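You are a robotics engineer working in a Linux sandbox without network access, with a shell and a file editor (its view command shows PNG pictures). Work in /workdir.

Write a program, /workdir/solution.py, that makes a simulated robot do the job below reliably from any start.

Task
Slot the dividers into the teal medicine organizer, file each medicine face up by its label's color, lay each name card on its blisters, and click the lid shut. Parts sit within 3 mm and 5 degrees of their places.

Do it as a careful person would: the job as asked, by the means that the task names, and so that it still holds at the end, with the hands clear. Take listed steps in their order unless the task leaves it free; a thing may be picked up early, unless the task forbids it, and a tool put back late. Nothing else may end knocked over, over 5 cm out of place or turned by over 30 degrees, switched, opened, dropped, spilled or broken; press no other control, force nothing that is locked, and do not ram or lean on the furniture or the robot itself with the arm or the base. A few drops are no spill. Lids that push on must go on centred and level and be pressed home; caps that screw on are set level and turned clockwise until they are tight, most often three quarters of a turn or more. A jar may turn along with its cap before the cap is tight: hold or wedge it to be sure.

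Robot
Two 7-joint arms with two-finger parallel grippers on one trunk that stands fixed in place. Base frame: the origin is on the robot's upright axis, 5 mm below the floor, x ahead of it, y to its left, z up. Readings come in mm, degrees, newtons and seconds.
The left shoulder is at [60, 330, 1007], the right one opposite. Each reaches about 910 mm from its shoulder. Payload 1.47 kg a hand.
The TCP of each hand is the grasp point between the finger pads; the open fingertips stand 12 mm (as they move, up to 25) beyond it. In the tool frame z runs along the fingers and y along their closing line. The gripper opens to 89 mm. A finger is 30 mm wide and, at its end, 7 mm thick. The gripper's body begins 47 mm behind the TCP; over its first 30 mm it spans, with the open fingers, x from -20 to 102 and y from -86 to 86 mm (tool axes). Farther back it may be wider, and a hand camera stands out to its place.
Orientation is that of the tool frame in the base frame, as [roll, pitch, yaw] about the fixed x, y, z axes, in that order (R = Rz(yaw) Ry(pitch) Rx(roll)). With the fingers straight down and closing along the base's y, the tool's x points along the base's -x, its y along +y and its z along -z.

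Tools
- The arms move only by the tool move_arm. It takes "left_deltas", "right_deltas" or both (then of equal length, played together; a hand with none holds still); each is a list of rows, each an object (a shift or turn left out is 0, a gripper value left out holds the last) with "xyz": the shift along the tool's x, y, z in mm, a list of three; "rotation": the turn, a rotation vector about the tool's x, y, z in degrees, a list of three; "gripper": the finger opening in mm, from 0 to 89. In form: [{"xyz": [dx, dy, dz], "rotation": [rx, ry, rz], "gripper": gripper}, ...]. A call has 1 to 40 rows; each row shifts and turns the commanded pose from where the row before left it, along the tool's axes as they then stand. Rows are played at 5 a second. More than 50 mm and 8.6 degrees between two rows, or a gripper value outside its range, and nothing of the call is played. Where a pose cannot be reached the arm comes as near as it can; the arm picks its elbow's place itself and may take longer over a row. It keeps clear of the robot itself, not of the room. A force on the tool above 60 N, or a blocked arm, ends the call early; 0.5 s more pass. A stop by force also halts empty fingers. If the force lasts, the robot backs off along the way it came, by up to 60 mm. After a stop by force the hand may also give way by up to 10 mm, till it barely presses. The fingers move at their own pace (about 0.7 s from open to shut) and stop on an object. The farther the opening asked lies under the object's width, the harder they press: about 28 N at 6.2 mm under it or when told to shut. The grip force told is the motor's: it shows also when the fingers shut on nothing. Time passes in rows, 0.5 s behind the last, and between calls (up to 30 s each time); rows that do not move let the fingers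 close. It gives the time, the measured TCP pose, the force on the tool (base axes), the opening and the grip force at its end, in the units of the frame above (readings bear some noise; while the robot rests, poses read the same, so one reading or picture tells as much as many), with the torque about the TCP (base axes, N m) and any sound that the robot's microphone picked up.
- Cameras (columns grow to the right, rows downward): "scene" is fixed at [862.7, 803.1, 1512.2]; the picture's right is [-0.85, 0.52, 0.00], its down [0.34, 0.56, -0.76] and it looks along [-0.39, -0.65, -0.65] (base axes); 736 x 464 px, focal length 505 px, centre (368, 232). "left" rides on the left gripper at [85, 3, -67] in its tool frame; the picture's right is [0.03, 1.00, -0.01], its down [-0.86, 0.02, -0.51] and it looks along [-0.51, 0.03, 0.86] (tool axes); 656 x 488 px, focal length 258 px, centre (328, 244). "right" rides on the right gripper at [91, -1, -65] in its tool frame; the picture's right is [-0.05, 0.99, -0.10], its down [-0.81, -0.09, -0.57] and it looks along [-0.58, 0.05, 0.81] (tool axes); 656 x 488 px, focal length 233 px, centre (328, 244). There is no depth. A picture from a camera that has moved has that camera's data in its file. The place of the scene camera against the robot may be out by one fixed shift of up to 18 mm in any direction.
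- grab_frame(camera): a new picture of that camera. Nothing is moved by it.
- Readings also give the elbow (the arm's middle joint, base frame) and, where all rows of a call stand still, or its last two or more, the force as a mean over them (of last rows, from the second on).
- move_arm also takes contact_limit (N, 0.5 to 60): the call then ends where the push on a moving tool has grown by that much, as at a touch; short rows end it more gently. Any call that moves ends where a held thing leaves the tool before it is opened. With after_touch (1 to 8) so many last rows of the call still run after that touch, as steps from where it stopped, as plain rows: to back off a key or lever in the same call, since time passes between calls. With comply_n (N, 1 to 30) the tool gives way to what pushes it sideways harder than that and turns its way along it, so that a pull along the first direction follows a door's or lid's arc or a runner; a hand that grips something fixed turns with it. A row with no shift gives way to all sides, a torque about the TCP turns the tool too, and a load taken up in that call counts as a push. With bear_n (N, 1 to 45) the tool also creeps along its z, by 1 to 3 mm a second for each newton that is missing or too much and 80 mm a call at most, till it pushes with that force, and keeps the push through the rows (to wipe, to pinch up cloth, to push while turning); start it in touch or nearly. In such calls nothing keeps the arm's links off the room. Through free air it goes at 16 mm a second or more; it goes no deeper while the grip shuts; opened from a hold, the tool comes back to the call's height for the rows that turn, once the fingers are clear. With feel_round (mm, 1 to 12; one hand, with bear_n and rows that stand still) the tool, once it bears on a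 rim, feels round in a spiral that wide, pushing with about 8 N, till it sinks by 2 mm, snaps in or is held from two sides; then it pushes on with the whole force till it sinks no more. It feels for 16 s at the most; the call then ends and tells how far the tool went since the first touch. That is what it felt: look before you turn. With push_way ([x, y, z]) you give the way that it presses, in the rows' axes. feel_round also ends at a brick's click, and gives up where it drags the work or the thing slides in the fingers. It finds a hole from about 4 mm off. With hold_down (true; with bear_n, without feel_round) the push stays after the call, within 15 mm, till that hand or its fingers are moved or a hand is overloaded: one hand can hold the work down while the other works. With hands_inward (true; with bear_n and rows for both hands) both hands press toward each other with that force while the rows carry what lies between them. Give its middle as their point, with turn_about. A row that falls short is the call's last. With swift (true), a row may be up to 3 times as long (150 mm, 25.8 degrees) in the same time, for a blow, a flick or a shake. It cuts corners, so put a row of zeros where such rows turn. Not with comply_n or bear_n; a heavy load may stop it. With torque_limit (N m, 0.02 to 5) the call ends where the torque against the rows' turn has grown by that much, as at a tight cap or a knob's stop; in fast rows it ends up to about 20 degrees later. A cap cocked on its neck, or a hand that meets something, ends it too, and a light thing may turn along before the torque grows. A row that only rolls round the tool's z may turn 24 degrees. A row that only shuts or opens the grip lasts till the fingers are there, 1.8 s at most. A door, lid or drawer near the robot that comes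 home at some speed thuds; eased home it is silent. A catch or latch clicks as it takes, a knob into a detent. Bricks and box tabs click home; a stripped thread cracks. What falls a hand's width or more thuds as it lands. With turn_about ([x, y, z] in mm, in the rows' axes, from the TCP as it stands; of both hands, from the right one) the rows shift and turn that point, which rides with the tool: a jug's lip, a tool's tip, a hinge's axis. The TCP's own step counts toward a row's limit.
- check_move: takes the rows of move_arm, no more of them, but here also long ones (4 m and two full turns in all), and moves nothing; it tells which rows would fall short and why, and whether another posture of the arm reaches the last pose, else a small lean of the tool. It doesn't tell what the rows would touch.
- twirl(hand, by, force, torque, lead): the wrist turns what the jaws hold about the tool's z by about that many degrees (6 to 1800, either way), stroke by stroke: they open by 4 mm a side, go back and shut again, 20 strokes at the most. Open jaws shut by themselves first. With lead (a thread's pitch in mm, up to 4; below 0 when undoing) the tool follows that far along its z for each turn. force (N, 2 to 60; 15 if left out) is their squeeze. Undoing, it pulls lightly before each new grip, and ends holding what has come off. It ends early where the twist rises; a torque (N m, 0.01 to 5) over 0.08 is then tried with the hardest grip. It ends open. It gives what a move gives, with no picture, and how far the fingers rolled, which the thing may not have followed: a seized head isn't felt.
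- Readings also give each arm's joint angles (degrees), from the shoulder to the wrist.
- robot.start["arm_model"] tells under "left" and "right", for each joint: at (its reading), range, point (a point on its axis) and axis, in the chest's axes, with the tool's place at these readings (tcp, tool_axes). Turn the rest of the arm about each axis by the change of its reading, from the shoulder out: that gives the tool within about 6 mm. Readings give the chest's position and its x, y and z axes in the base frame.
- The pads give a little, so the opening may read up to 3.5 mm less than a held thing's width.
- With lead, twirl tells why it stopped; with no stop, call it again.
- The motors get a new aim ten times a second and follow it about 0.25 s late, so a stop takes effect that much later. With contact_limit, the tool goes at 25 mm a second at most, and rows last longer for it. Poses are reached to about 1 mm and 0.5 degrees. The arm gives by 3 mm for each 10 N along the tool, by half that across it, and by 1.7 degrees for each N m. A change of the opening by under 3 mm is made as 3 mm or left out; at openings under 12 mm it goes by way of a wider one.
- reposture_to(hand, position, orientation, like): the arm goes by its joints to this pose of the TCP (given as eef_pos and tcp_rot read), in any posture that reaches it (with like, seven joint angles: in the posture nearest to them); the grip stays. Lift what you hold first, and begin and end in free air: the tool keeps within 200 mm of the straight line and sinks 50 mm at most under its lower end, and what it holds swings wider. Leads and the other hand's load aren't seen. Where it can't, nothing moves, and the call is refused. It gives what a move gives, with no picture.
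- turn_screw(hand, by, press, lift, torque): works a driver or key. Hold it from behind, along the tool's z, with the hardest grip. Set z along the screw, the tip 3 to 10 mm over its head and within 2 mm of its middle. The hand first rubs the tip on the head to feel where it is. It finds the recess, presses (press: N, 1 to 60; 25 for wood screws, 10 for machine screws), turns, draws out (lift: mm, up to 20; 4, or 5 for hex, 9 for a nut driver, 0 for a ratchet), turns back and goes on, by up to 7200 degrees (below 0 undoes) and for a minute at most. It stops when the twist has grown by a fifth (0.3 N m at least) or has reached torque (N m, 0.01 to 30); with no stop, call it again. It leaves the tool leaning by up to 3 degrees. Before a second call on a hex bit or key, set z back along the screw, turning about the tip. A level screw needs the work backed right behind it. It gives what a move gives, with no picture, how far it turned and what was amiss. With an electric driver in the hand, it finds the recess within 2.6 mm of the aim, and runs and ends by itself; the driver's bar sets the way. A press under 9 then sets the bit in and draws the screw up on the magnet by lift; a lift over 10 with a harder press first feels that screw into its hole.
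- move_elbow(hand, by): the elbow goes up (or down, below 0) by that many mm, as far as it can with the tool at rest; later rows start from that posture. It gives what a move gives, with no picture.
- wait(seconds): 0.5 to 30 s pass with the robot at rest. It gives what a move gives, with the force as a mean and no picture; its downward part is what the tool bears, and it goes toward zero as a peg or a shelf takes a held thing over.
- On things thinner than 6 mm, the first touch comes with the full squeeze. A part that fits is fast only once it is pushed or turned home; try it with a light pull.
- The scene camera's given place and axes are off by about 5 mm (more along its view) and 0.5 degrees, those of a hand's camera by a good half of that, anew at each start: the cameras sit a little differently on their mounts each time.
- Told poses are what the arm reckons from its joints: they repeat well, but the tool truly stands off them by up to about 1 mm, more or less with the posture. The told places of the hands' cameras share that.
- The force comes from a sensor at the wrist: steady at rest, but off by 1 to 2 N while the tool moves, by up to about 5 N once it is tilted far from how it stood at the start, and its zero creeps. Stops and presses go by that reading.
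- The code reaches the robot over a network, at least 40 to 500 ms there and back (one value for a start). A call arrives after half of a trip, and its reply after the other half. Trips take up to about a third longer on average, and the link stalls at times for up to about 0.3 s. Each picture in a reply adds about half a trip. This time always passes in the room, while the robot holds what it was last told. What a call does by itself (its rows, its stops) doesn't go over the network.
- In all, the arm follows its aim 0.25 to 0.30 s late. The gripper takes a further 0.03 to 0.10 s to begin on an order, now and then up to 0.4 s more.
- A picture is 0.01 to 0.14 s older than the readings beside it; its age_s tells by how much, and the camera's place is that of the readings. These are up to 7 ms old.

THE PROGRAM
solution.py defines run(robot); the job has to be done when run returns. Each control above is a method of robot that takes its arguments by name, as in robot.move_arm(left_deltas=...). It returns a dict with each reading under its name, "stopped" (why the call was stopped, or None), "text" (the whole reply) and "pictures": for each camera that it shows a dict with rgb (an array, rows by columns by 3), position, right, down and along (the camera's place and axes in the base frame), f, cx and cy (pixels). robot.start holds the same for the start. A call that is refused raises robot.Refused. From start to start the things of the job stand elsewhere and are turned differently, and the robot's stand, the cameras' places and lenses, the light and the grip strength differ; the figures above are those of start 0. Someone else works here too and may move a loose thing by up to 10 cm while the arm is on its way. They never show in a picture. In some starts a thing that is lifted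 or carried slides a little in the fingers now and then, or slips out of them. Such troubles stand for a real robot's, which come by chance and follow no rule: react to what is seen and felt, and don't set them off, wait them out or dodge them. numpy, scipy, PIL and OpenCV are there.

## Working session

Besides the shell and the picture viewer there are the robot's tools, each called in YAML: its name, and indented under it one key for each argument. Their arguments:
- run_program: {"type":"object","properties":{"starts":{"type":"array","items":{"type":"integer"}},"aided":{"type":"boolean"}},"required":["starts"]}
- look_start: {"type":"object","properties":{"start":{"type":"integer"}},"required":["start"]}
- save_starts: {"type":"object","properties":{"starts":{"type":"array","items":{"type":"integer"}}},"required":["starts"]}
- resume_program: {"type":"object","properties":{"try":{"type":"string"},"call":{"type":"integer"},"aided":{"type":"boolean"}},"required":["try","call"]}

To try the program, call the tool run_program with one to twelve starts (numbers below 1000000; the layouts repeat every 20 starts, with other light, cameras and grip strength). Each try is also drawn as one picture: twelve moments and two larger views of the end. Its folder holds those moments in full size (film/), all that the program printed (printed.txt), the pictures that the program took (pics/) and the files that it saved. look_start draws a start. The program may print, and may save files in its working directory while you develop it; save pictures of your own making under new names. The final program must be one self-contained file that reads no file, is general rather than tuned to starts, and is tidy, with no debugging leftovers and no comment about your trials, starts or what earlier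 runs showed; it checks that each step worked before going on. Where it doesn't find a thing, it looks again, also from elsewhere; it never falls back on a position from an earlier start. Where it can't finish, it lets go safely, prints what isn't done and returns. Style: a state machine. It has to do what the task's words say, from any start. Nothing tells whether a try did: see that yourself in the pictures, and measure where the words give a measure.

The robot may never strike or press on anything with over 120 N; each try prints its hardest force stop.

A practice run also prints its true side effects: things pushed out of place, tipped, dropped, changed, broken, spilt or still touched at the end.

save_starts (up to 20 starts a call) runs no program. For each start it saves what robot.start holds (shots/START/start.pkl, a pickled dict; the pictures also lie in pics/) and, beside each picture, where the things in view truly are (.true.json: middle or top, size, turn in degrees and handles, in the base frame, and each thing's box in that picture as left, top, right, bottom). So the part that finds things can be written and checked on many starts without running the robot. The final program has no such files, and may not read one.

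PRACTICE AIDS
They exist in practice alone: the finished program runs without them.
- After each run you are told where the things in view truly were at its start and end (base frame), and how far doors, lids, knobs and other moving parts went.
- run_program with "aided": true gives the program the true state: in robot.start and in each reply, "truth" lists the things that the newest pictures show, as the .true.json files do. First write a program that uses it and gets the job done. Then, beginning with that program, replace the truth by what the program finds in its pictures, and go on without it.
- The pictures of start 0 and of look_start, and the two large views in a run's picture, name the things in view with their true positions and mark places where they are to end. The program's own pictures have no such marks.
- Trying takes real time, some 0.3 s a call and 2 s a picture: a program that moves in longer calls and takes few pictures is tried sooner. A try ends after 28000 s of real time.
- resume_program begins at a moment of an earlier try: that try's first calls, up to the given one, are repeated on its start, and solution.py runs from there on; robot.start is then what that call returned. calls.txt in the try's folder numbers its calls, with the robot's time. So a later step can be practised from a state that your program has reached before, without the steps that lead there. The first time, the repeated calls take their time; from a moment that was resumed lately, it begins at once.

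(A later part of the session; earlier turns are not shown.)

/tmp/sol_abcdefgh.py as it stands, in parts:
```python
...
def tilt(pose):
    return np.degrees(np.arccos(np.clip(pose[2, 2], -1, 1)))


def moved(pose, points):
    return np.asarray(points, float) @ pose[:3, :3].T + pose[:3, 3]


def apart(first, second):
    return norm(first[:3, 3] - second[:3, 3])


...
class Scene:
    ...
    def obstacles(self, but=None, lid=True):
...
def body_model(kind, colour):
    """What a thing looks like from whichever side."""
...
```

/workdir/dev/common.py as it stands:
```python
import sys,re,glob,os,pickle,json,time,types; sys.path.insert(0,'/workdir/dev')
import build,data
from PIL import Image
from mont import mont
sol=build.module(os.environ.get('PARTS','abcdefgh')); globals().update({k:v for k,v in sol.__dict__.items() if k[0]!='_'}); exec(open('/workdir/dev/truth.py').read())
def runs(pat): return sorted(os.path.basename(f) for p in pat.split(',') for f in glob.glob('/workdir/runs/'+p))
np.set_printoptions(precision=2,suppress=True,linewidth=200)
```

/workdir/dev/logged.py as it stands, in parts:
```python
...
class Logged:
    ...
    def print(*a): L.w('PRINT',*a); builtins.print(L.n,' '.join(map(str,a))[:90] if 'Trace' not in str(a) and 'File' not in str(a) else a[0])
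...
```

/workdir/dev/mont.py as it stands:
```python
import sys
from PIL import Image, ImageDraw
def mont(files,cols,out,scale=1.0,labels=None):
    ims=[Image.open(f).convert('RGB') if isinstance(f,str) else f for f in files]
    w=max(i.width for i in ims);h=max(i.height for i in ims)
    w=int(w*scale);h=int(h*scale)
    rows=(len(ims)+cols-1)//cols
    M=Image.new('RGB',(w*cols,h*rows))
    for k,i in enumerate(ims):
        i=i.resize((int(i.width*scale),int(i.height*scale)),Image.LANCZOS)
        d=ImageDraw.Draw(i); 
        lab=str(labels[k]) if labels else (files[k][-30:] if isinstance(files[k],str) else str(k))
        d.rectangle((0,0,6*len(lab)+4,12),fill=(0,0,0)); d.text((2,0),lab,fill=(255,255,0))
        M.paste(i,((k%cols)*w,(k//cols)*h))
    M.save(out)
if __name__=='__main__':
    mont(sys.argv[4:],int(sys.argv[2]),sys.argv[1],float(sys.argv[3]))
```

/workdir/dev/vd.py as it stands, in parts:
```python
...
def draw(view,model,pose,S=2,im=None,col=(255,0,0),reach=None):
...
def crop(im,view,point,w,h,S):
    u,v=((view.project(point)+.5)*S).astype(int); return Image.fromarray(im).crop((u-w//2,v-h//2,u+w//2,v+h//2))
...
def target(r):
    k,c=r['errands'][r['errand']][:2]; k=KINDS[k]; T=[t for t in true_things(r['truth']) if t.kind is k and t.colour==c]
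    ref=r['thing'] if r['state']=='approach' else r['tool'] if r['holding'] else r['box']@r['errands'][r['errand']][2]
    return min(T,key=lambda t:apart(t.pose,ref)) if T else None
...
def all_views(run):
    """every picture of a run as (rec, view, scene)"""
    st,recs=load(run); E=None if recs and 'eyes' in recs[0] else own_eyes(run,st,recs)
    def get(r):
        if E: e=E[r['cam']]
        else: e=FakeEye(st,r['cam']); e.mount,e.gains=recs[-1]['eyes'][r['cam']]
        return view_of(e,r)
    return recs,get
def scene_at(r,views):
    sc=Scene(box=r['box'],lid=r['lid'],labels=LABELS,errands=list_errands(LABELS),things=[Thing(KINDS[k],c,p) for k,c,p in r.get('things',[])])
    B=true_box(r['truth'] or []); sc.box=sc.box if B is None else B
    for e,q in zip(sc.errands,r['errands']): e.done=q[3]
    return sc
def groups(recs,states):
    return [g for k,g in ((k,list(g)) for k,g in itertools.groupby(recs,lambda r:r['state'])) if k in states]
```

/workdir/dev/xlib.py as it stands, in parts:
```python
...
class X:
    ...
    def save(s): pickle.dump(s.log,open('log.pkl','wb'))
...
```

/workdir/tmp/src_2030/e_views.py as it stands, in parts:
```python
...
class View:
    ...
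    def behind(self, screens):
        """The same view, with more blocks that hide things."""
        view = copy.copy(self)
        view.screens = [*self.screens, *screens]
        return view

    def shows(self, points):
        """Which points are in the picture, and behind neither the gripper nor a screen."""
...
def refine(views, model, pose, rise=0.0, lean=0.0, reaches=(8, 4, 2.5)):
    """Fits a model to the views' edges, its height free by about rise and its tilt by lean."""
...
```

View /workdir/tmp/m.png

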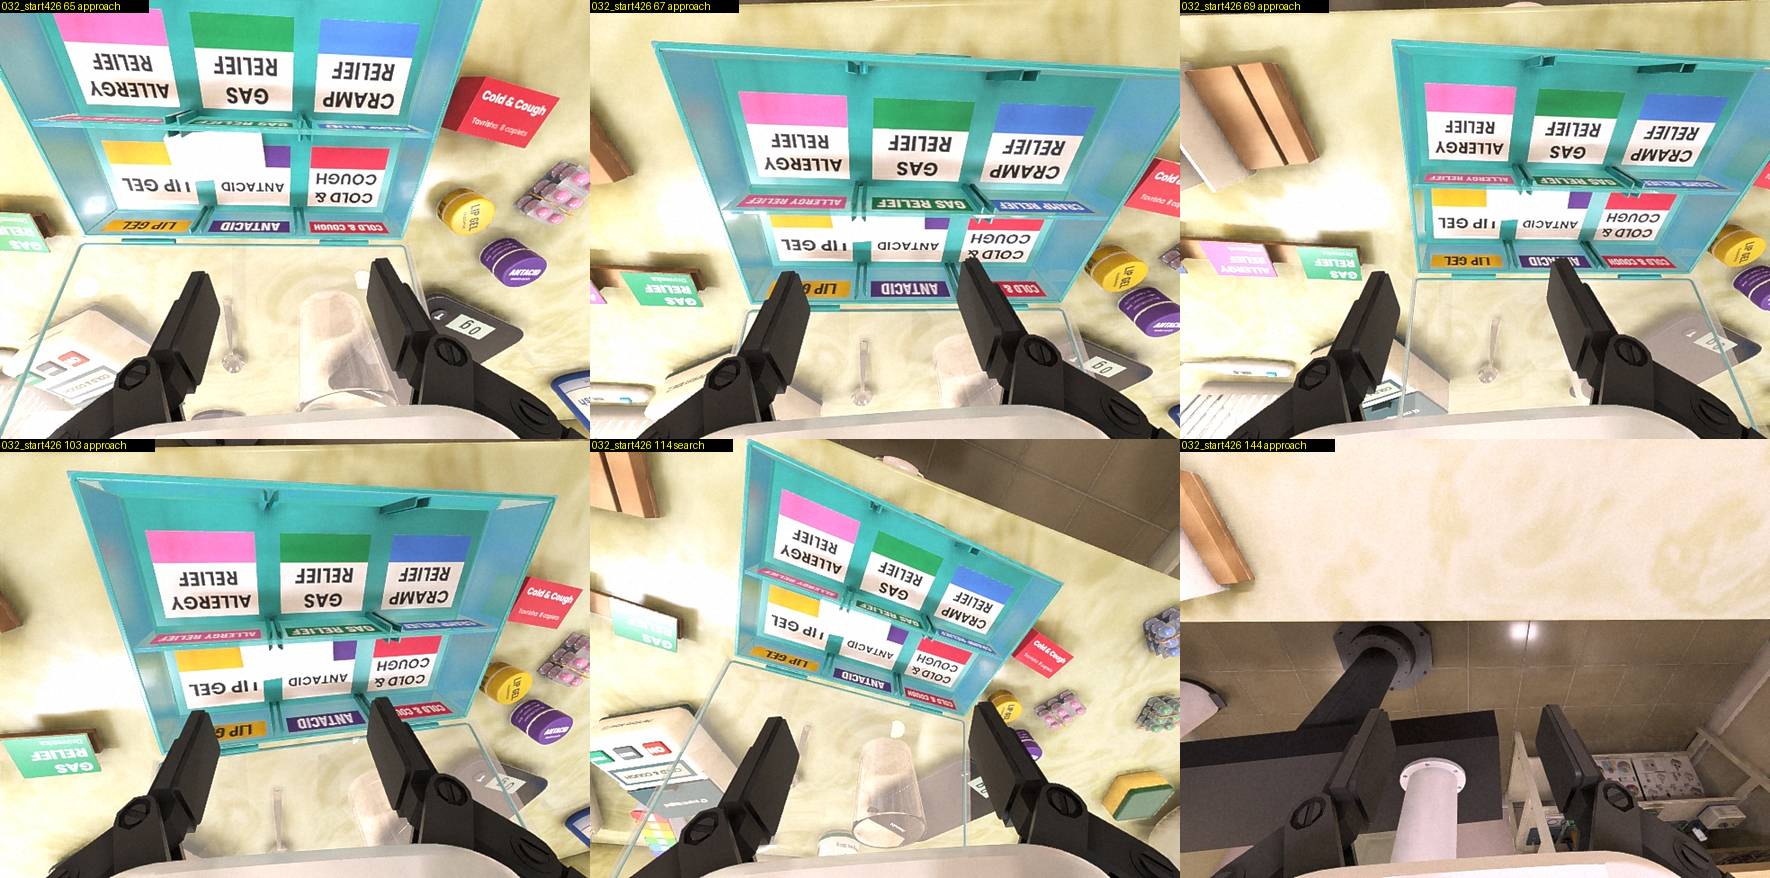

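```bash
cd /workdir/dev; cat src/g_fallen.py; sed -n '/^def possible/,$p' src/f_finding.py
```

```text
# --------------------------------------------------------------------------
# Things that have fallen and lie any way up
# --------------------------------------------------------------------------

VOXEL = 3.0


@functools.cache
def body_model(kind, colour):
    """What a thing looks like from whichever side."""
    faces = kind.faces
    (top, size), (bottom, _) = faces[:2]
    if kind is BUNDLE:
        pills = [Patch(colour, shift(z=0.5) @ face @ shift(z=-5), (11, 5), slant=0.7)
                 .repeated((-16, 0, 16), (-7, 0, 7)) for face, _ in faces[2:4]]
        return Model([*thing_model(kind, colour).patches, *pills,
                      Patch(FAINT, bottom, size[:2], spacing=1.5)])
    if kind.round:
        return Model([Barrel(colour, top, size - 1.8, round=True)]
                     + [Patch(ANY, face, size[:2] - 1.8, round=True) for face in (top, bottom)])
    if kind is CARD:
        return Model([Patch(colour, top, size), Patch(FAINT, bottom, size)])
    return Model([Patch(FAINT if kind is DIVIDER else colour, face, size)
                  for face, size in faces if min(size[:2]) > 5])


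def plates(views, kind, colour, scene):
    """Poses at which a thing's section fills space that has a colour in all views."""
    face, size = min(kind.faces, key=lambda face: face[1][2])
    grid = moved(scene.box, np.mgrid[-170:200:VOXEL, -450:480:VOXEL, 2:50:VOXEL].transpose(1, 2, 3, 0))
    cloud = np.float32([coloured(views, colour, slab.reshape(-1, 3)) for slab in grid])
    cloud = cloud.reshape(grid.shape[:3])
    samples = section(size, 3), border(size, 1.5)
    bins, options = [spread(29 * VOXEL, VOXEL)[1:] - VOXEL / 2] * 3, []
    tips = [np.eye(4)] + [turn(axis, a) for axis in "xy" * kind.thin for a in range(-75, 91, 15) if a]
    for yaw, tip in itertools.product(range(0, 180, 12), tips):
        axes = turn("z", yaw) @ tip
        inside, outside = (np.histogramdd(moved(axes, s), bins)[0] / len(s) for s in samples)
        ratings = fftconvolve(cloud, np.float32(inside - 0.8 * outside), "same")
        ratings[grid[..., 2] < scene.counter + np.abs(axes[2, :2]) @ size[:2] / 2 + size[2] - 5] = 0
        plan = ratings.max(axis=2)
        bar = plan.max() if kind is DIVIDER else np.maximum(maximum_filter(plan, 15), 0.02)
        options += [(plan[i, j], level(*grid[i, j, ratings[i, j].argmax()], heading(scene.box)) @ axes)
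                    for i, j in np.argwhere(plan >= bar)]
    poses = []
    for _, pose in sorted(options, key=lambda option: -option[0]):
        if sum(apart(pose, other) < 20 for other in poses) < (4 if kind is DIVIDER else 1):
            poses.append(pose @ shift(z=size[2] / 2) @ inv(face))
    return poses[:32]


def fallen_guesses(views, kind, colour, scene):
    """Likely poses of a thing: where its colour or its blank back shows, with any side up."""
    backs = plates(views, kind, "blank", scene) if kind.thin or kind is BUNDLE else []
    spots = plates(views, kind, colour, scene) if kind is not DIVIDER else []
    guesses = [pose @ SIDES[1] @ shift(z=kind.size[2] / 2 * (not kind.thin)) for pose in backs]
    if kind.thin:
        return guesses + spots
    model = Model([patch for patch in body_model(kind, colour).patches if patch.colour == colour])
    if kind is BUNDLE:
        model.patches.append(Patch("blank", SIDES[1] @ shift(z=10.6), (45, 29), spacing=1.5))
    for side in SIDES[:6 if kind is CARTON else 4]:
        height, options = scene.counter + abs(side[2, :3] @ kind.size) / 2, []
        for spot in spots:
            poses = [level(*spot[:2, 3], height + rest, yaw) @ side for yaw in range(0, 180, 12)
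                     for rest in ((FLOOR, RIM) if scene.contains(spot) else (0,))]
            near = nearest(views, spot, 5)
            pose = search(near, model, poses, 20, 2.5)
            options.append((contrast(near, model, pose, 2.5)[0], pose))
        guesses += [pose for _, pose in sorted(options, key=lambda option: -option[0])[:14]]
    return guesses


def squareness(views, pose):
    """How much squarer a divider's corners are at its top than at its bottom, where they are cut."""
    sums = np.full((2, 2), 50.0)
    for view in views:
        own = refine([view], body_model(DIVIDER, "white"), pose, rise=6, lean=6, reaches=(3, 2)).pose
        for end, (row, edge) in itertools.product((-1, 1), enumerate((-1, 1))):
            points = moved(own, [(end * (34.5 - inset), 0, edge * (18 - inset)) for inset in (4, 0.7, -1.5)])
            if view.shows(points).all():
                inside, corner, outside = sample(view.rgb, view.project(points))
                step = outside - inside
                sums[row] += np.array([(corner - inside) @ step, step @ step]) / (1 + step @ step / 1600)
    bottom, top = sums[:, 0] / sums[:, 1]
    return bottom - top


def faced(views, kind, colour, pose):
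    """A pose or the same turned over, whichever has the thing's top where the views show it."""
    if kind.round and abs(pose[2, 2]) < 0.7:
        pose = pose @ turn("z", np.degrees(np.arctan2(pose[2, 1], pose[2, 0])))
    if kind is DIVIDER:
        return pose @ SIDES[int(squareness(views, pose) < 0)]
    return max((pose @ side for side in SIDES[:2]), key=lambda p: marked(views, kind, colour, p))


def rested(views, kind, model, pose, scene):
    """A pose laid level and onto what bears it, where it nearly is so."""
    axis = np.abs(pose[2, :3]).argmax()
    if abs(pose[2, axis]) < np.cos(np.radians(6 if kind.thin else 15)):
        return pose
    levelling = spin(np.degrees(np.cross(pose[:3, axis], (0, 0, np.sign(pose[2, axis])))))
    pose = shift(*pose[:3, 3]) @ levelling @ shift(*-pose[:3, 3]) @ pose
    pose = refine(views, model, pose, rise=30, reaches=(4, 2.5)).pose
    rests = (FLOOR, RIM) if scene.contains(pose) else (0, HOLDER.size[2])
    gap = min((scene.counter + rest + kind.size[axis] / 2 - pose[2, 3] for rest in rests), key=abs)
    return refine(views, model, shift(z=gap * (abs(gap) < 4)) @ pose, reaches=(4, 2.5)).pose


def measure_fallen(views, thing, scene):
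    """Fits a fallen thing freely; None unless its outline and its tint bear that out."""
    kind, colour, model = thing.kind, thing.colour, body_model(thing.kind, thing.colour)
    reaches = (5, 4, 2.5) if kind is BUNDLE else (8, 6, 4, 2.5)
    pose = refine(views, model, thing.pose, rise=30, lean=30, reaches=reaches).pose
    pose = rested(views, kind, model, faced(views, kind, colour, pose), scene)
    fit, share = vetted(views, model, pose), refine(views, model, pose, reaches=(2.5,)).share
    face, size = kind.upper_face(pose)
    back_up = kind in (BUNDLE, CARD) and pose[2, 2] < -0.3
    fill = coloured(views, "blank" if back_up or kind is DIVIDER else colour,
                    moved(face @ shift(z=-1 if back_up or kind.thin else -4), section(size, 3))).mean()
    if kind is DIVIDER:
        plain, share = fit.share > 0.68 and fill > 0.5, share * fill ** 2
    elif kind is BUNDLE and not back_up:
        plain = share > 0.36 and 0.025 < fill < 0.4
    else:
        plain = share > 0.68 and fill > 0.4 if back_up or kind is CARD else share > 0.48 and fill > 0.15
    return replace(fit, rating=share) if plain and fit.count > 60 and fits_there(kind, pose, scene) else None


def with_fallen(views, kind, colour, standing, scene):
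    """Things that lie any way up, and those of the standing ones that are not just their parts."""
    screens = [*scene.box @ scene.contents(),
               *(thing.pose @ swollen(DIVIDER.block, 1) for thing in standing if kind is DIVIDER)]
    views = [view.behind(screens) for view in views]
    fits = [measure_fallen(near, Thing(kind, colour, guess), scene)
            for guess in fallen_guesses(views, kind, colour, scene) if (near := nearest(views, guess, 5))]
    things = []
    for fit in sorted(filter(None, fits), key=lambda fit: scene.doubts(fit) / 4 - fit.rating):
        if fit.rating > 0.28 and all(apart(fit.pose, thing.pose) > 45 for thing in things):
            things.append(Thing(kind, colour, fit.pose))
    fallen = [thing for thing in things if thing.fallen]
    core, blocks = block((-0.25, 0.25), (-1, 1), (0.45, 0.8)), [thing.block for thing in fallen]
    standing = [thing for thing in standing
                if clearance(thing.block @ core, np.reshape(blocks, (-1, 4, 4))) > 2]
    return fallen + standing if kind is DIVIDER else standing + things
```

```bash
cd /workdir/dev && sed -n '/^class Thing/,$p' src/b_parts.py; sed -n '/^class View/,/^class Patch/p' src/e_views.py
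```

```text
class Thing:
    kind: Kind
    colour: str
    pose: np.ndarray

    @property
    def block(self):
        return self.pose @ self.kind.block

    @property
    def fallen(self):
        return tilt(self.pose) > 15


@dataclass(eq=False)
class Errand:
    """One thing to be brought to its seat, a pose in the organizer's frame."""
    kind: Kind
    colour: str
    seat: np.ndarray
    stage: int
    tries: int = 0
    refusals: int = 0
    placings: int = 0
    set_down: bool = False
    done: bool = False

    def __str__(self):
        return f"{self.colour} {self.kind.name}"

    def wants(self, thing):
        return (thing.kind, thing.colour) == (self.kind, self.colour)


def list_errands(labels):
    """The dividers, then the medicines by their labels' colours, then the cards on the blisters."""
    errands = [Errand(DIVIDER, "white", shift(x, y, FLOOR + DIVIDER.size[2] / 2), 0)
               for x in ROWS[::-1] for y in SLOTS[::-1]]
    for colour, kind in MEDICINES.items():
        floor = level(*labels[colour], FLOOR, -90)
        errands.append(Errand(kind, colour, floor @ shift(z=kind.size[2] / 2), 1))
        if kind is BUNDLE:
            errands.append(Errand(CARD, colour, floor @ shift(z=kind.size[2] + CARD.size[2] / 2), 2))
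    return sorted(errands, key=lambda errand: errand.stage)


@dataclass
class Scene:
    """What is known of the counter: the organizer, its lid, the loose things, the errands."""
    box: np.ndarray = None
    lid: float = 120.0
    labels: dict = field(default_factory=dict)
    things: list = field(default_factory=list)
    errands: list = field(default_factory=list)
    shunned: list = field(default_factory=list)     # poses of the tool at which a grip failed
    refuted: list = field(default_factory=list)     # poses at which a thing proved not to be

    @property
    def counter(self):
        return self.box[2, 3]

    def loose(self, kind):
        return [thing for thing in self.things if thing.kind is kind]

    def contains(self, pose):
        x, y, _ = np.abs(moved(inv(self.box), pose[:3, 3]))
        return x < HALF_DEPTH and y < HALF_WIDTH

    def doubts(self, thing):
        return sum(apart(thing.pose, pose) < 15 and abs(tilt(thing.pose) - tilt(pose)) < 30
                   for pose in self.refuted)

    def slides(self, thing):
        """Whether a thing may be dragged: a standing divider may not, nor a card on its stand."""
        down = self.contains(thing.pose) or thing.pose[2, 3] < self.counter + 8
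        return thing.fallen or not thing.kind.thin or (thing.kind is CARD and down)

    def astray(self, thing):
        """Whether a thing has fallen, or is a divider that stands on its edge outside the holder."""
        return thing.fallen or (thing.kind is DIVIDER and thing.pose[2, 3] < self.counter + 20.5)

    def offset(self, pose, errand):
        """How far a pose is off an errand's seat, and by what angle."""
        error = inv(self.box @ errand.seat) @ pose
        yaw = 0 if errand.kind.round else wrap(heading(error), 180 if errand.kind is DIVIDER else 90)
        return max(norm(error[:2, 3]), abs(error[2, 3])), max(tilt(error), abs(yaw))

    def contents(self):
        """The organizer's walls and what has been put between them, in its frame."""
        filed = [e.seat @ e.kind.block for e in self.errands if e.done]
        return np.array([*ORGANIZER, *filed])

    def obstacles(self, but=None, lid=True):
        fixed = [*self.contents(), *RIBS, block((-900, 900), (-900, 900), (-50, -2))]
        if lid:
            fixed.append(lid_frame(self.lid)
                         @ block((0, LID_LENGTH + 8), (-HALF_WIDTH - 3, HALF_WIDTH + 3), (-4, 4)))
        loose = [thing.block for thing in self.things if thing is not but]
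        return np.array([*(self.box @ np.array(fixed)), *loose])


class View:
    """A hand camera's picture, with the hand as it stood."""

    def __init__(self, eye, picture):
        self.eye, self.rgb = eye, picture["rgb"].astype(np.float32)
        self.focal, self.centre = picture["f"], np.array([picture["cx"], picture["cy"]]) - 0.5
        self.tool, self.opening = camera_pose(picture) @ inv(eye.told_mount), eye.arm.opening
        self.screens = [*self.tool @ swollen(gripper_blocks(self.opening)[:10], 2)]
        self.tints = {}

    @property
    def camera(self):
        return self.tool @ self.eye.mount

    def project(self, points):
        seen = moved(inv(self.camera), points)
        return seen[..., :2] / np.maximum(seen[..., 2:], 1) * self.focal + self.centre

    def lift(self, pixels, height):
        """Where the rays through pixels meet a level plane."""
        camera, slopes = self.camera, (np.asarray(pixels) - self.centre) / self.focal
        rays = slopes @ camera[:3, :2].T + camera[:3, 2]
        return camera[:3, 3] + rays * (height - camera[2, 3]) / np.minimum(rays[..., 2:], -0.05)

    def behind(self, screens):
        """The same view, with more blocks that hide things."""
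        view = copy.copy(self)
        view.screens = [*self.screens, *screens]
        return view

    def shows(self, points):
        """Which points are in the picture, and behind neither the gripper nor a screen."""
        framed = (np.abs(self.project(points) - self.centre) < self.centre - 4).all(axis=-1)
        inverse = inv(np.reshape(self.screens, (-1, 4, 4)))
        start = (inverse @ self.camera[:, 3])[:, :3, None]
        way = inverse[:, :3, :3] @ (points - self.camera[:3, 3]).T + 1e-9
        crossings = (-1 - start) / way, (1 - start) / way
        enter, leave = np.minimum(*crossings).max(axis=1), np.maximum(*crossings).min(axis=1)
        return framed & ~((0 < enter) & (enter < np.minimum(leave, 0.98))).any(axis=0)

    def tint(self, colour):
        if colour not in self.tints:
            rgb = cv2.GaussianBlur(self.rgb, (0, 0), 0.7) * np.float32(self.eye.gains)
            self.tints[colour] = np.float32(likeness(rgb, colour))
        return self.tints[colour]


def camera_pose(picture):
    pose = shift(*picture["position"])
    axes = np.transpose([picture["right"], picture["down"], picture["along"]])
    pose[:3, :3] = Rotation.from_matrix(axes).as_matrix()
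    return pose


class Patch:
```

```bash
cd /workdir/dev && cat ed.py && cat vd.py && cat logged.py && cat x_div.py inject.py
```

```text
def sub(p,*pairs):
    s=open(p).read()
    for a,b in zip(pairs[::2],pairs[1::2]):
        assert a in s,(p,a)
        s=s.replace(a,b)
    open(p,'w').write(s)
def between(p,a,b,new):
    s=open(p).read(); i=s.index(a); j=s.index(b,i+1) if b else len(s)
    open(p,'w').write(s[:i]+new+s[j:])
import os
def S(f,*pairs):
    p='/workdir/dev/src/'+[x for x in os.listdir('/workdir/dev/src') if x.startswith(f)][0]; s=open(p).read()
    for a,b in zip(pairs[::2],pairs[1::2]):
        assert s.count(a)==1,(s.count(a),a); s=s.replace(a,b)
    open(p,'w').write(s)
def B(f,a,b,new): between('/workdir/dev/src/'+[x for x in os.listdir('/workdir/dev/src') if x.startswith(f)][0],a,b,new)
from common import *
from data import load
from mont import mont
class FakeEye:
    def __init__(s,st,name):
        s.arm=Arm(types.SimpleNamespace(start=st),name); s.told_mount=inv(s.arm.pose)@camera_pose(st['pictures'][name]); s.mount=s.told_mount.copy(); s.gains=np.ones(3)
def view_of(eye,r):
    eye.arm.opening=r['opening']; return View(eye,r.pic)
def draw(view,model,pose,S=2,im=None,col=(255,0,0),reach=None):
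    if im is None: im=cv2.resize(view.rgb.astype(np.uint8),None,fx=S,fy=S,interpolation=cv2.INTER_CUBIC)
    def dot(p,c): cv2.circle(im,tuple(np.round(((p+.5)*S-.5)*16).astype(int).tolist()),14,c,-1,cv2.LINE_AA,4)
    for patch,o in (model.outlines(view,pose) if model else []):
        for p in view.project(moved(pose,o[0])): dot(p,col)
    if reach:
        e=find_edges(view,model,pose,reach)
        for p,w in zip(e.pixels,e.weights):
            if w>.3: dot(p,(0,255,0))
    return im
def crop(im,view,point,w,h,S):
    u,v=((view.project(point)+.5)*S).astype(int); return Image.fromarray(im).crop((u-w//2,v-h//2,u+w//2,v+h//2))
KINDS={k.name:k for k in (DIVIDER,CARTON,TUB,POT,BUNDLE,CARD)}
LABELS={c:(ROWS[r],COLUMNS[k]) for c,(r,k) in TRUE_CELLS.items()}
def scene_of(r,B):
    return Scene(box=B,lid=r['lid'],labels=LABELS,errands=[Errand(KINDS[k],c,seat,0,done) for k,c,seat,done in r['errands']])
def held_screen(r):
    return [r['tool']@inv(r['hold'])@swollen(KINDS[r['errands'][r['errand']][0]].block,2)] if r['holding'] else []
def eyes_of(run,st):
    MO=pickle.load(open('/workdir/tmp/mounts2.pkl','rb')); E={}
    for name in('left','right'): e=E[name]=FakeEye(st,name); e.mount,e.gains,_=MO[run,name]
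    return E
def target(r):
    k,c=r['errands'][r['errand']][:2]; k=KINDS[k]; T=[t for t in true_things(r['truth']) if t.kind is k and t.colour==c]
    ref=r['thing'] if r['state']=='approach' else r['tool'] if r['holding'] else r['box']@r['errands'][r['errand']][2]
    return min(T,key=lambda t:apart(t.pose,ref)) if T else None
def own_eyes(run,st,recs):
    E={}
    for name in('left','right'):
        e=E[name]=Eye(types.SimpleNamespace(start=st),Arm(types.SimpleNamespace(start=st),name))
        V=[view_of(e,r) for r in recs if r['state']=='survey' and r['cam']==name][:3]
        e.find_mount(V); e.balance(V[0],find_organizer(V[0]).pose)
    return E
def topdown(view,pose,half=60,S=3):
    g=np.arange(-half,half,1/S); P=np.stack(np.broadcast_arrays(-g[:,None],-g[None,:],0),-1)
    return Image.fromarray(np.clip(sample(view.rgb,view.project(moved(pose,P)))*view.eye.gains,0,255).astype(np.uint8))
KINDS['divider holder']=HOLDER
def views_at(run,ns):
    """views and the scene of the pictures numbered ns"""
    st,recs=load(run); R={r['n']:r for r in recs}; V=[]
    for n in ns:
        r=R[n]; e=FakeEye(st,r['cam']); e.mount,e.gains=r['eyes'][r['cam']]; V.append(view_of(e,r))
    sc=Scene(box=r['box'],lid=r['lid'],labels=LABELS,errands=list_errands(LABELS),things=[Thing(KINDS[k],c,p) for k,c,p in r['things']])
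    for e,q in zip(sc.errands,r['errands']): e.done=q[3]
    return V,sc,r
def raw_views(run,names,opening):
    """views of a run without a log"""
    from data import Rec
    d='/workdir/runs/%s/pics/'%run; E={}; st=pickle.load(open('/workdir/shots/%s/start.pkl'%run.split('start')[1],'rb'))
    for name in('left','right'):
        e=E[name]=Eye(types.SimpleNamespace(start=st),Arm(types.SimpleNamespace(start=st),name))
        V=[View(e,Rec(file=f).pic) for f in sorted(glob.glob(d+'*_%s.png'%name))[1:7]]
        e.find_mount(V); box=find_organizer(V[0]).pose; e.balance(V[0],box); sc=Scene(box=box,labels=LABELS,errands=list_errands(LABELS)); sc.box=fit_organizer(V[:1],sc).pose
        e.arm.opening=opening
    return [View(E[f[f.rindex('_')+1:-4]],Rec(file=f).pic) for n in names for f in glob.glob(d+'%03d_*.png'%n)],sc
def all_views(run):
    """every picture of a run as (rec, view, scene)"""
    st,recs=load(run); E=None if recs and 'eyes' in recs[0] else own_eyes(run,st,recs)
    def get(r):
        if E: e=E[r['cam']]
        else: e=FakeEye(st,r['cam']); e.mount,e.gains=recs[-1]['eyes'][r['cam']]
        return view_of(e,r)
    return recs,get
def scene_at(r,views):
    sc=Scene(box=r['box'],lid=r['lid'],labels=LABELS,errands=list_errands(LABELS),things=[Thing(KINDS[k],c,p) for k,c,p in r.get('things',[])])
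    B=true_box(r['truth'] or []); sc.box=sc.box if B is None else B
    for e,q in zip(sc.errands,r['errands']): e.done=q[3]
    return sc
def groups(recs,states):
    return [g for k,g in ((k,list(g)) for k,g in itertools.groupby(recs,lambda r:r['state'])) if k in states]
import pickle, builtins, copy, traceback, time as _time
class Logged:
    def __init__(s,r):
        s.r=r; s.start=r.start; s.Refused=r.Refused; s.f=open('log.txt','w'); s.n=0; s.pics=[]; s.job=None; s.state=''
    def w(s,*a): builtins.print(*a,file=s.f,flush=True)
    def move_arm(s,**k):
        s.n+=1; l=(inject(s,k) if 'inject' in globals() else None) or s.r.move_arm(**k); h='left' if 'left_deltas' in k else 'right'; rows=k[h+'_deltas']
        f=lambda v:' '.join('%.1f'%x for x in v)
        s.w('%3d %5.1f %s n%-2d'%(s.n,l['time_s'],h[0],len(rows)),f(l[h+'_eef_pos']),'|',f(l[h+'_tcp_rot']),'| F',f(l[h+'_force']),'| g',f([r['gripper'] for r in rows if 'gripper' in r]),'o',l[h+'_opening'],l[h+'_gripper_force'],'el %.0f j %.0f %.0f %.0f %.0f tw %.0f'%(l[h+'_elbow'][2],*np.take(l[h+'_joint angles'],[0,1,2,4]),l[h+'_joint angles'][6]+180),' '.join('%s=%s'%(a[:4],b) for a,b in k.items() if 'deltas' not in a),'STOP '+l['stopped'][11:].replace('the force on the tool changed by as much as was asked','force').replace('the commanded pose is now the measured one','')[:90] if l['stopped'] else '')
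        for ln in l['text'].split('\n'):
            if not ln.startswith(('time_s','left_','right_','chest','truth','stopped in','stops so far')) and 'joints allow' not in ln: s.w('      TEXT',ln[:200])
        return l
    def __getattr__(s,name):
        def call(**k):
            s.n+=1; l=getattr(s.r,name)(**k); s.w('%3d'%s.n,name,str(k)[:80],l.get('stopped')); return l
        return call
    def grab_frame(s,camera):
        s.n+=1; l=s.r.grab_frame(camera=camera); j=s.job
        s.pics.append(dict(eyes={a.name:(e.mount,e.gains) for a,e in j.eyes.items()},n=s.n,cam=camera,state=s.state,truth=l.get('truth'),opening=j.arm.opening if j.arm else 89,tool=j.arm.pose if j.arm else None,holding=bool(j.held),hold=j.held.hold if j.held else j.plan.grips[0].hold if j.plan else None,
            errand=j.scene.errands.index(j.errand) if j.errand else None,thing=j.thing.pose if j.thing else None,box=j.scene.box,lid=j.scene.lid,
            things=[(t.kind.name,t.colour,t.pose) for t in j.scene.things],errands=[(e.kind.name,e.colour,e.seat,e.done) for e in j.scene.errands]))
        s.w('%3d pic'%s.n,camera); return l
def run(robot):
    global print
    if 'RESUME' in globals(): robot.start['pictures']={c:robot.grab_frame(camera=c)['pictures'][c] for c in('left','right')}
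    L=Logged(robot); job=L.job=Job(L)
    if 'RESUME' in globals(): RESUME(job)
    def print(*a): L.w('PRINT',*a); builtins.print(L.n,' '.join(map(str,a))[:90] if 'Trace' not in str(a) and 'File' not in str(a) else a[0])
    for st in State:
        if hasattr(job,st.value):
            def wrapped(f=getattr(job,st.value),name=st.value):
                L.state=name; t=_time.process_time()
                if name!='choose': L.w('--',name,job.errand if name=='approach' else '', 'cost %.0f lean %.0f'%(job.plan.cost,tilt(job.thing.pose@job.plan.grips[0].hold@DOWN)) if name=='approach' else '')
                return f()
            setattr(job,st.value,wrapped)
    for a in job.arms:
        def follow(path,*x,a=a,f=a.follow,**k):
            r=f(path,*x,**k); L.w('      err',np.round((inv(path[-1])@a.pose)[:3,3],1),np.round(spin_of(inv(path[-1])@a.pose),1)); return r
        a.follow=follow
    global fit_organizer,measure,measure_fallen
    def fo(views,scene,f=fit_organizer):
        r=f(views,scene); B=true_box(L.pics[-1]['truth'] or [])
        L.w('      BOX %.2f %d'%(r.share,r.count),'moved %.1f'%apart(r.pose,scene.box),*([] if B is None else ['E',np.round((inv(B)@r.pose)[:3,3],1),round(heading(inv(B)@r.pose),1)])); return r
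    def rep(tag,r,kind,colour):
        T=[t for t in true_things(L.pics[-1]['truth'] or []) if t.kind is kind and t.colour==colour]
        if r is None: return L.w('     ',tag,kind.name,None)
        E=inv(min(T,key=lambda t:apart(t.pose,r.pose)).pose)@r.pose if T else None
        L.w('     ',tag,kind.name,'%.2f %d'%(r.share,r.count),'off %.1f %.1f'%job.scene.offset(r.pose,job.errand),*([] if E is None else ['E',np.round(E[:3,3],1),round(wrap(heading(E),180),1)*(not kind.round)]))
    def me(views,thing,scene,f=measure):
        r=f(views,thing,scene); rep('FIT' if L.state=='approach' else 'CHK',r,thing.kind,thing.colour); return r
    fit_organizer,measure,measure_fallen=fo,me,(lambda *a,f=measure_fallen:me(*a,f=f) if L.state=="approach" else f(*a))
    try: job.run()
    except Exception: print(traceback.format_exc()[-600:])
    else:
        T=robot.grab_frame(camera='scene').get('truth'); B=true_box(T or [])
        if B is not None:
            sc=Scene(box=B); o=[]
            for t in true_things(T):
                if t.kind is not HOLDER and ('_only_dividers' not in globals() or t.kind is DIVIDER): o.append((*min(sc.offset(t.pose,e) for e in job.scene.errands if e.wants(t)),t.tilt,t.colour[:2]+t.kind.name[0]))
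            o.sort(reverse=True); L.w('END',o); builtins.print('END n%d'%len(o),*('%s %.1f'%(x[3],x[0]) for x in o[:3]),'yaw %.0f tilt %d'%(max(x[1] for x in o),max(x[2] for x in o)))
    finally:
        pickle.dump(dict(pics=L.pics,start={k:v for k,v in robot.start.items() if k!='pictures'}),open('log.pkl','wb'))
def want_drop(j,n,rng): return j.thing.kind is DIVIDER and n<2 and not j.thing.fallen and rng.random()<.6
_choose=Job.choose
def _only_dividers(self):
    s=_choose(self)
    return State.RETIRE if all(e.done for e in self.scene.errands if e.stage==0) else s
Job.choose=_only_dividers
_I=dict(plan=None,at=None,n=0,rng=None)
def inject(s,k):
    j=s.job; I=_I
    if I['rng'] is None: I['rng']=np.random.default_rng(int(s.start['pictures']['left']['rgb'].sum())%100000)
    if not j.held or s.state not in('grasp','carry'): return None
    rng=I['rng']
    if I['plan'] is not j.plan:
        I['plan']=j.plan; I['at']=('grasp' if rng.random()<.4 else 'carry') if want_drop(j,I['n'],rng) else None
    if I['at']!=s.state: return None
    h='left' if 'left_deltas' in k else 'right'; rows=[dict(r) for r in k[h+'_deltas']]
    i=int(rng.integers(2,4)) if s.state=='grasp' else int(rng.integers(len(rows)))
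    rows[i]['gripper']=min(89,j.arm.opening+20); I['at']=None; I['n']+=1
    l=dict(s.r.move_arm(**{h+'_deltas':rows[:i+3]})); l['stopped']='stopped in injected: the held thing left the tool'; return l
```

```bash
cd /workdir/dev && ./L 032_start426 130 900 | grep "FIT\|PRINT\|^-- approach\|^-- drag" | cut -c1-90 | head -70
```

```text
-- approach white divider cost 51 lean 0
FIT divider None
FIT divider None
PRINT approach: the white divider is not where it was
-- approach white divider cost 80 lean 15
FIT divider None
FIT divider None
PRINT approach: the white divider is not where it was
-- approach white divider cost 78 lean 0
FIT divider 0.69 63 off 63.1 90.0 E [-0.5 1.1 0.3] 0.0
-- approach white divider cost 82 lean 0
FIT divider 0.79 93 off 63.2 90.0 E [-0.3 1.3 0.2] 1.6
-- approach white divider cost 80 lean 15
FIT divider None
FIT divider None
PRINT approach: the white divider is not where it was
-- approach white divider cost 80 lean 15
FIT divider None
FIT divider None
PRINT approach: the white divider is not where it was
-- approach white divider cost 80 lean 15
FIT divider None
FIT divider None
PRINT approach: the white divider is not where it was
-- approach white divider cost 78 lean 1
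FIT divider 0.82 94 off 63.4 98.2 E [0. 2.1 1.9] 2.7
PRINT grasp: the fingers missed the white divider
-- approach white divider cost 86 lean 20
FIT divider None
FIT divider None
PRINT approach: the white divider is not where it was
-- approach white divider cost 96 lean 20
FIT divider None
FIT divider 0.74 125 off 17.2 90.0 E [0.1 1.1 -0.1] 6.0
-- approach white divider cost 87 lean 20
FIT divider None
FIT divider None
PRINT approach: the white divider is not where it was
-- approach white divider cost 98 lean 19
FIT divider None
FIT divider None
PRINT approach: the white divider is not where it was
-- approach white divider cost 86 lean 20
FIT divider None
FIT divider None
PRINT approach: the white divider is not where it was
-- approach white divider cost 94 lean 20
FIT divider 0.70 117 off 17.2 90.0 E [0.1 0.8 -0.2] 6.1
-- approach white divider cost 87 lean 20
FIT divider None
FIT divider None
PRINT approach: the white divider is not where it was
-- approach white divider cost 76 lean 0
FIT divider 0.82 82 off 15.6 101.3 E [-1.1 3.4 1.7] 2.8
-- approach white divider cost 104 lean 14
FIT divider None
FIT divider None
PRINT approach: the white divider is not where it was
-- approach white divider cost 79 lean 0
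FIT divider 0.81 82 off 15.8 102.2 E [-0.8 4.3 1.4] 2.6
-- approach white divider cost 104 lean 13
FIT divider 0.69 64 off 16.5 100.1 E [-0.5 4.8 0.5] 1.0
PRINT carry: the white divider slipped out of the fingers
-- approach white divider cost 47 lean 24
FIT divider None
FIT divider 0.82 138 off 7.5 115.2 E [0.5 11.9 9.4] 3.5
PRINT grasp: the fingers missed the white divider
-- approach white divider cost 89 lean 23
FIT divider 0.92 154 off 117.9 90.0 E [0.4 -0.5 -0.2] 5.8
-- approach white divider cost 51 lean 0
```

```bash
cd /workdir/dev && sed -n '/^def vetted/,/^def [a-u]/p' src/e_views.py src/f_finding.py; sed -n '/^def refine/,/^def [a-qs-z]/p' src/e_views.py; cat > p15.py <<'E'
from vd import *
run=sys.argv[1]
recs,get=all_views(run)
for g in groups(recs,('approach',))[:int(sys.argv[2])]:
    r=g[0]
    if not r['truth'] or tilt(r['thing'])<15: continue
    t=target(r); V=[get(x) for x in g]; sc=scene_at(r,V)
    if apart(t.pose,r['thing'])>20: print(r['n'],'phantom'); continue
    sc.things=[x for x in sc.things if apart(x.pose,t.pose)>20]
    V=[v.behind(sc.obstacles(lid=False)) for v in V]; m=body_model(t.kind,t.colour)
    pts=moved(t.block,np.array(list(itertools.product((-1,0,1),repeat=3))))
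    print(r['n'],' | '.join('%.2f %3d vis %.2f'%(f.share,f.count,v.shows(pts+(0,0,1)).mean()) for v in V for f in [refine([v],m,t.pose,reaches=(2.5,))]))
E
python3 p15.py 032_start426 14
```

```text
def vetted(views, model, pose):
    """A pose as the two views bear it out that do so best, each with a small error of its own."""
    fits = [refine([view], model, pose, reaches=(4, 2.5)) for view in views]
    for view, fit in zip(views, fits):
        fit.rating = fit.share * contrast([view], model, fit.pose, 2.5)[0]
    first, second = sorted(fits + [Fit(pose, 0, 0)] * 2, key=lambda fit: -fit.rating)[:2]
    return Fit(pose, (first.share + second.share) / 2, first.count + second.count,
               (first.rating + second.rating) / 2)


class Eye:
    """A hand's camera, with its place on the hand and its white balance."""

    def __init__(self, robot, arm):
        self.robot, self.arm = robot, arm
        picture = robot.start["pictures"][arm.name]
        self.mount = self.told_mount = inv(arm.pose) @ camera_pose(picture)
        self.gains = neutralizing(picture["rgb"].reshape(-1, 3)) ** 0.65
        self.first = View(self, picture)

    def look(self):
        return View(self, self.robot.grab_frame(camera=self.arm.name)["pictures"][self.arm.name])

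    def find_mount(self, views):
        """Corrects the camera's place by where the views show the wide open fingers."""
        view = copy.copy(views[0])
        view.rgb, view.screens, view.tints = np.max([v.rgb for v in views], axis=0), [], {}
        fit = refine([view], finger_model(view.opening), view.tool, rise=30, reaches=(16, 10, 5, 2.5))
        if fit.share > 0.8:
            self.mount = inv(fit.pose) @ view.camera
        return fit.share > 0.8

    def balance(self, view, box):
        """Takes the black and white parts of the floor labels for neutral."""
        points = moved(box, [(x + 13.5 + a, y + b, FLOOR) for x in ROWS for y in COLUMNS
                             for a in spread(27, 1.5) for b in spread(54, 1.5)])
        points = points[view.behind(box @ swollen(ORGANIZER, 3)).shows(points)]
        self.gains, view.tints = neutralizing(sample(view.rgb, view.project(points))), {}


# --------------------------------------------------------------------------
# What things look like, and finding them
# --------------------------------------------------------------------------

SIGHT = 450.0       # beyond this from the camera the small things are too small to tell


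def finger_model(opening):
def refine(views, model, pose, rise=0.0, lean=0.0, reaches=(8, 4, 2.5)):
    """Fits a model to the views' edges, its height free by about rise and its tilt by lean."""
    def posed(change):
        turned = spin(change[3:] * (lean, lean, 1))
        turned[:3, 3] = pose[:3, 3] + change[:3] * (1, 1, rise)
        return turned @ shift(*-pose[:3, 3]) @ pose

    change = np.zeros(6)
    for reach in reaches:
        edges = [find_edges(view, model, posed(change), reach) for view in views]
        change = least_squares(
            lambda change: np.concatenate(
                [change * (0.05, 0.05, 3, 3, 3, 0.05)]
                + [e.weights * softened(e.misses(posed(change)), reach) for e in edges]),
            change, max_nfev=12).x
    hits = sum(np.sum((e.weights > 0.3) & (np.abs(e.misses(posed(change))) < 1.5)) for e in edges)
    return Fit(posed(change), hits / max(1, sum(len(e.points) for e in edges)), hits)


def vetted(views, model, pose):
65 0.16   8 vis 0.67 | 0.20   9 vis 0.59 | 0.28  14 vis 0.67
97 0.38  19 vis 0.67 | 0.20  10 vis 0.67 | 0.22  11 vis 0.67 | 0.24  12 vis 0.67
140 phantom
171 0.24  12 vis 0.67 | 0.72  23 vis 0.33 | 0.30  15 vis 0.67
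203 0.33  16 vis 0.63 | 0.26  11 vis 0.67 | 0.34  17 vis 0.67 | 0.33  14 vis 0.67 | 0.24  12 vis 0.67 | 0.72  23 vis 0.33 | 0.22  11 vis 0.67
244 0.44  17 vis 0.33 | 0.62  20 vis 0.33 | 0.26  11 vis 0.67
277 0.28  14 vis 0.67 | 0.69  22 vis 0.33 | 0.18   9 vis 0.67
310 0.26  13 vis 0.67 | 0.20  10 vis 0.67
349 0.21   9 vis 0.56 | 0.61  14 vis 0.33 | 0.16   8 vis 0.67
382 0.00   0 vis 0.67 | 0.20  10 vis 0.67 | 0.00   0 vis 0.67 | 0.22  11 vis 0.67 | 0.48  11 vis 0.33 | 0.19   8 vis 0.56
422 0.18   7 vis 0.33 | 0.73  19 vis 0.33 | 0.46  16 vis 0.33
454 0.14   6 vis 0.56 | 0.58  14 vis 0.33 | 0.61  20 vis 0.33
487 0.00   0 vis 0.67 | 0.24  12 vis 0.67 | 0.21   9 vis 0.56 | 0.65  15 vis 0.33 | 0.18   9 vis 0.67
```

```bash
cd /workdir/dev && cat > p15.py <<'E'
from vd import *
run=sys.argv[1]
recs,get=all_views(run); ims=[]
for g in groups(recs,('approach',))[:int(sys.argv[2])]:
    r=g[0]
    if not r['truth'] or tilt(r['thing'])<15: continue
    t=target(r); V=[get(x) for x in g]; sc=scene_at(r,V)
    if apart(t.pose,r['thing'])>20: print(r['n'],'phantom'); continue
    sc.things=[x for x in sc.things if apart(x.pose,t.pose)>20]
    V=[v.behind(sc.obstacles(lid=False)) for v in V]; m=body_model(t.kind,t.colour)
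    pose=r['thing'].copy(); pose[:3,3]=t.pose[:3,3]
    print(r['n'],'tilt %.0f'%tilt(pose),' | '.join('%.2f %3d'%(f.share,f.count) for v in V for f in [refine([v],m,pose,reaches=(4,2.5,))]))
    if r['n'] in map(int,sys.argv[3:]):
        for v in V[:3]:
            f=refine([v],m,pose,reaches=(4,2.5)); ims.append(crop(draw(v,m,f.pose,3,reach=2.5),v,pose[:3,3],480,300,3))
if ims:
    W=Image.new('RGB',(1440,300*((len(ims)+2)//3)))
    for i,im in enumerate(ims): W.paste(im,(480*(i%3),300*(i//3)))
    W.save('../tmp/m.png')
E
python3 p15.py 032_start426 14 65 171 349
```

```text
65 tilt 90 0.65  40 | 0.64  29 | 0.65  32
97 tilt 100 0.58  46 | 0.67  37 | 0.67  36 | 0.57  29
140 phantom
171 tilt 90 0.60  29 | 0.63  22 | 0.60  32
203 tilt 90 0.73  35 | 0.68  30 | 0.74  58 | 0.80  35 | 0.67  35 | 0.66  23 | 0.60  30
244 tilt 90 0.68  26 | 0.69  24 | 0.73  33
277 tilt 90 0.58  31 | 0.69  24 | 0.53  25
310 tilt 100 0.80  55 | 0.68  36
349 tilt 90 0.53  23 | 0.00   0 | 0.65  32
382 tilt 90 0.70  59 | 0.65  55 | 0.79  66 | 0.55  27 | 0.00   0 | 0.73  32
422 tilt 101 0.51  22 | 0.00   0 | 0.40  14
454 tilt 90 0.57  25 | 0.00   0 | 0.78  25
487 tilt 90 0.68  57 | 0.71  60 | 0.53  23 | 0.00   0 | 0.71  35
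```

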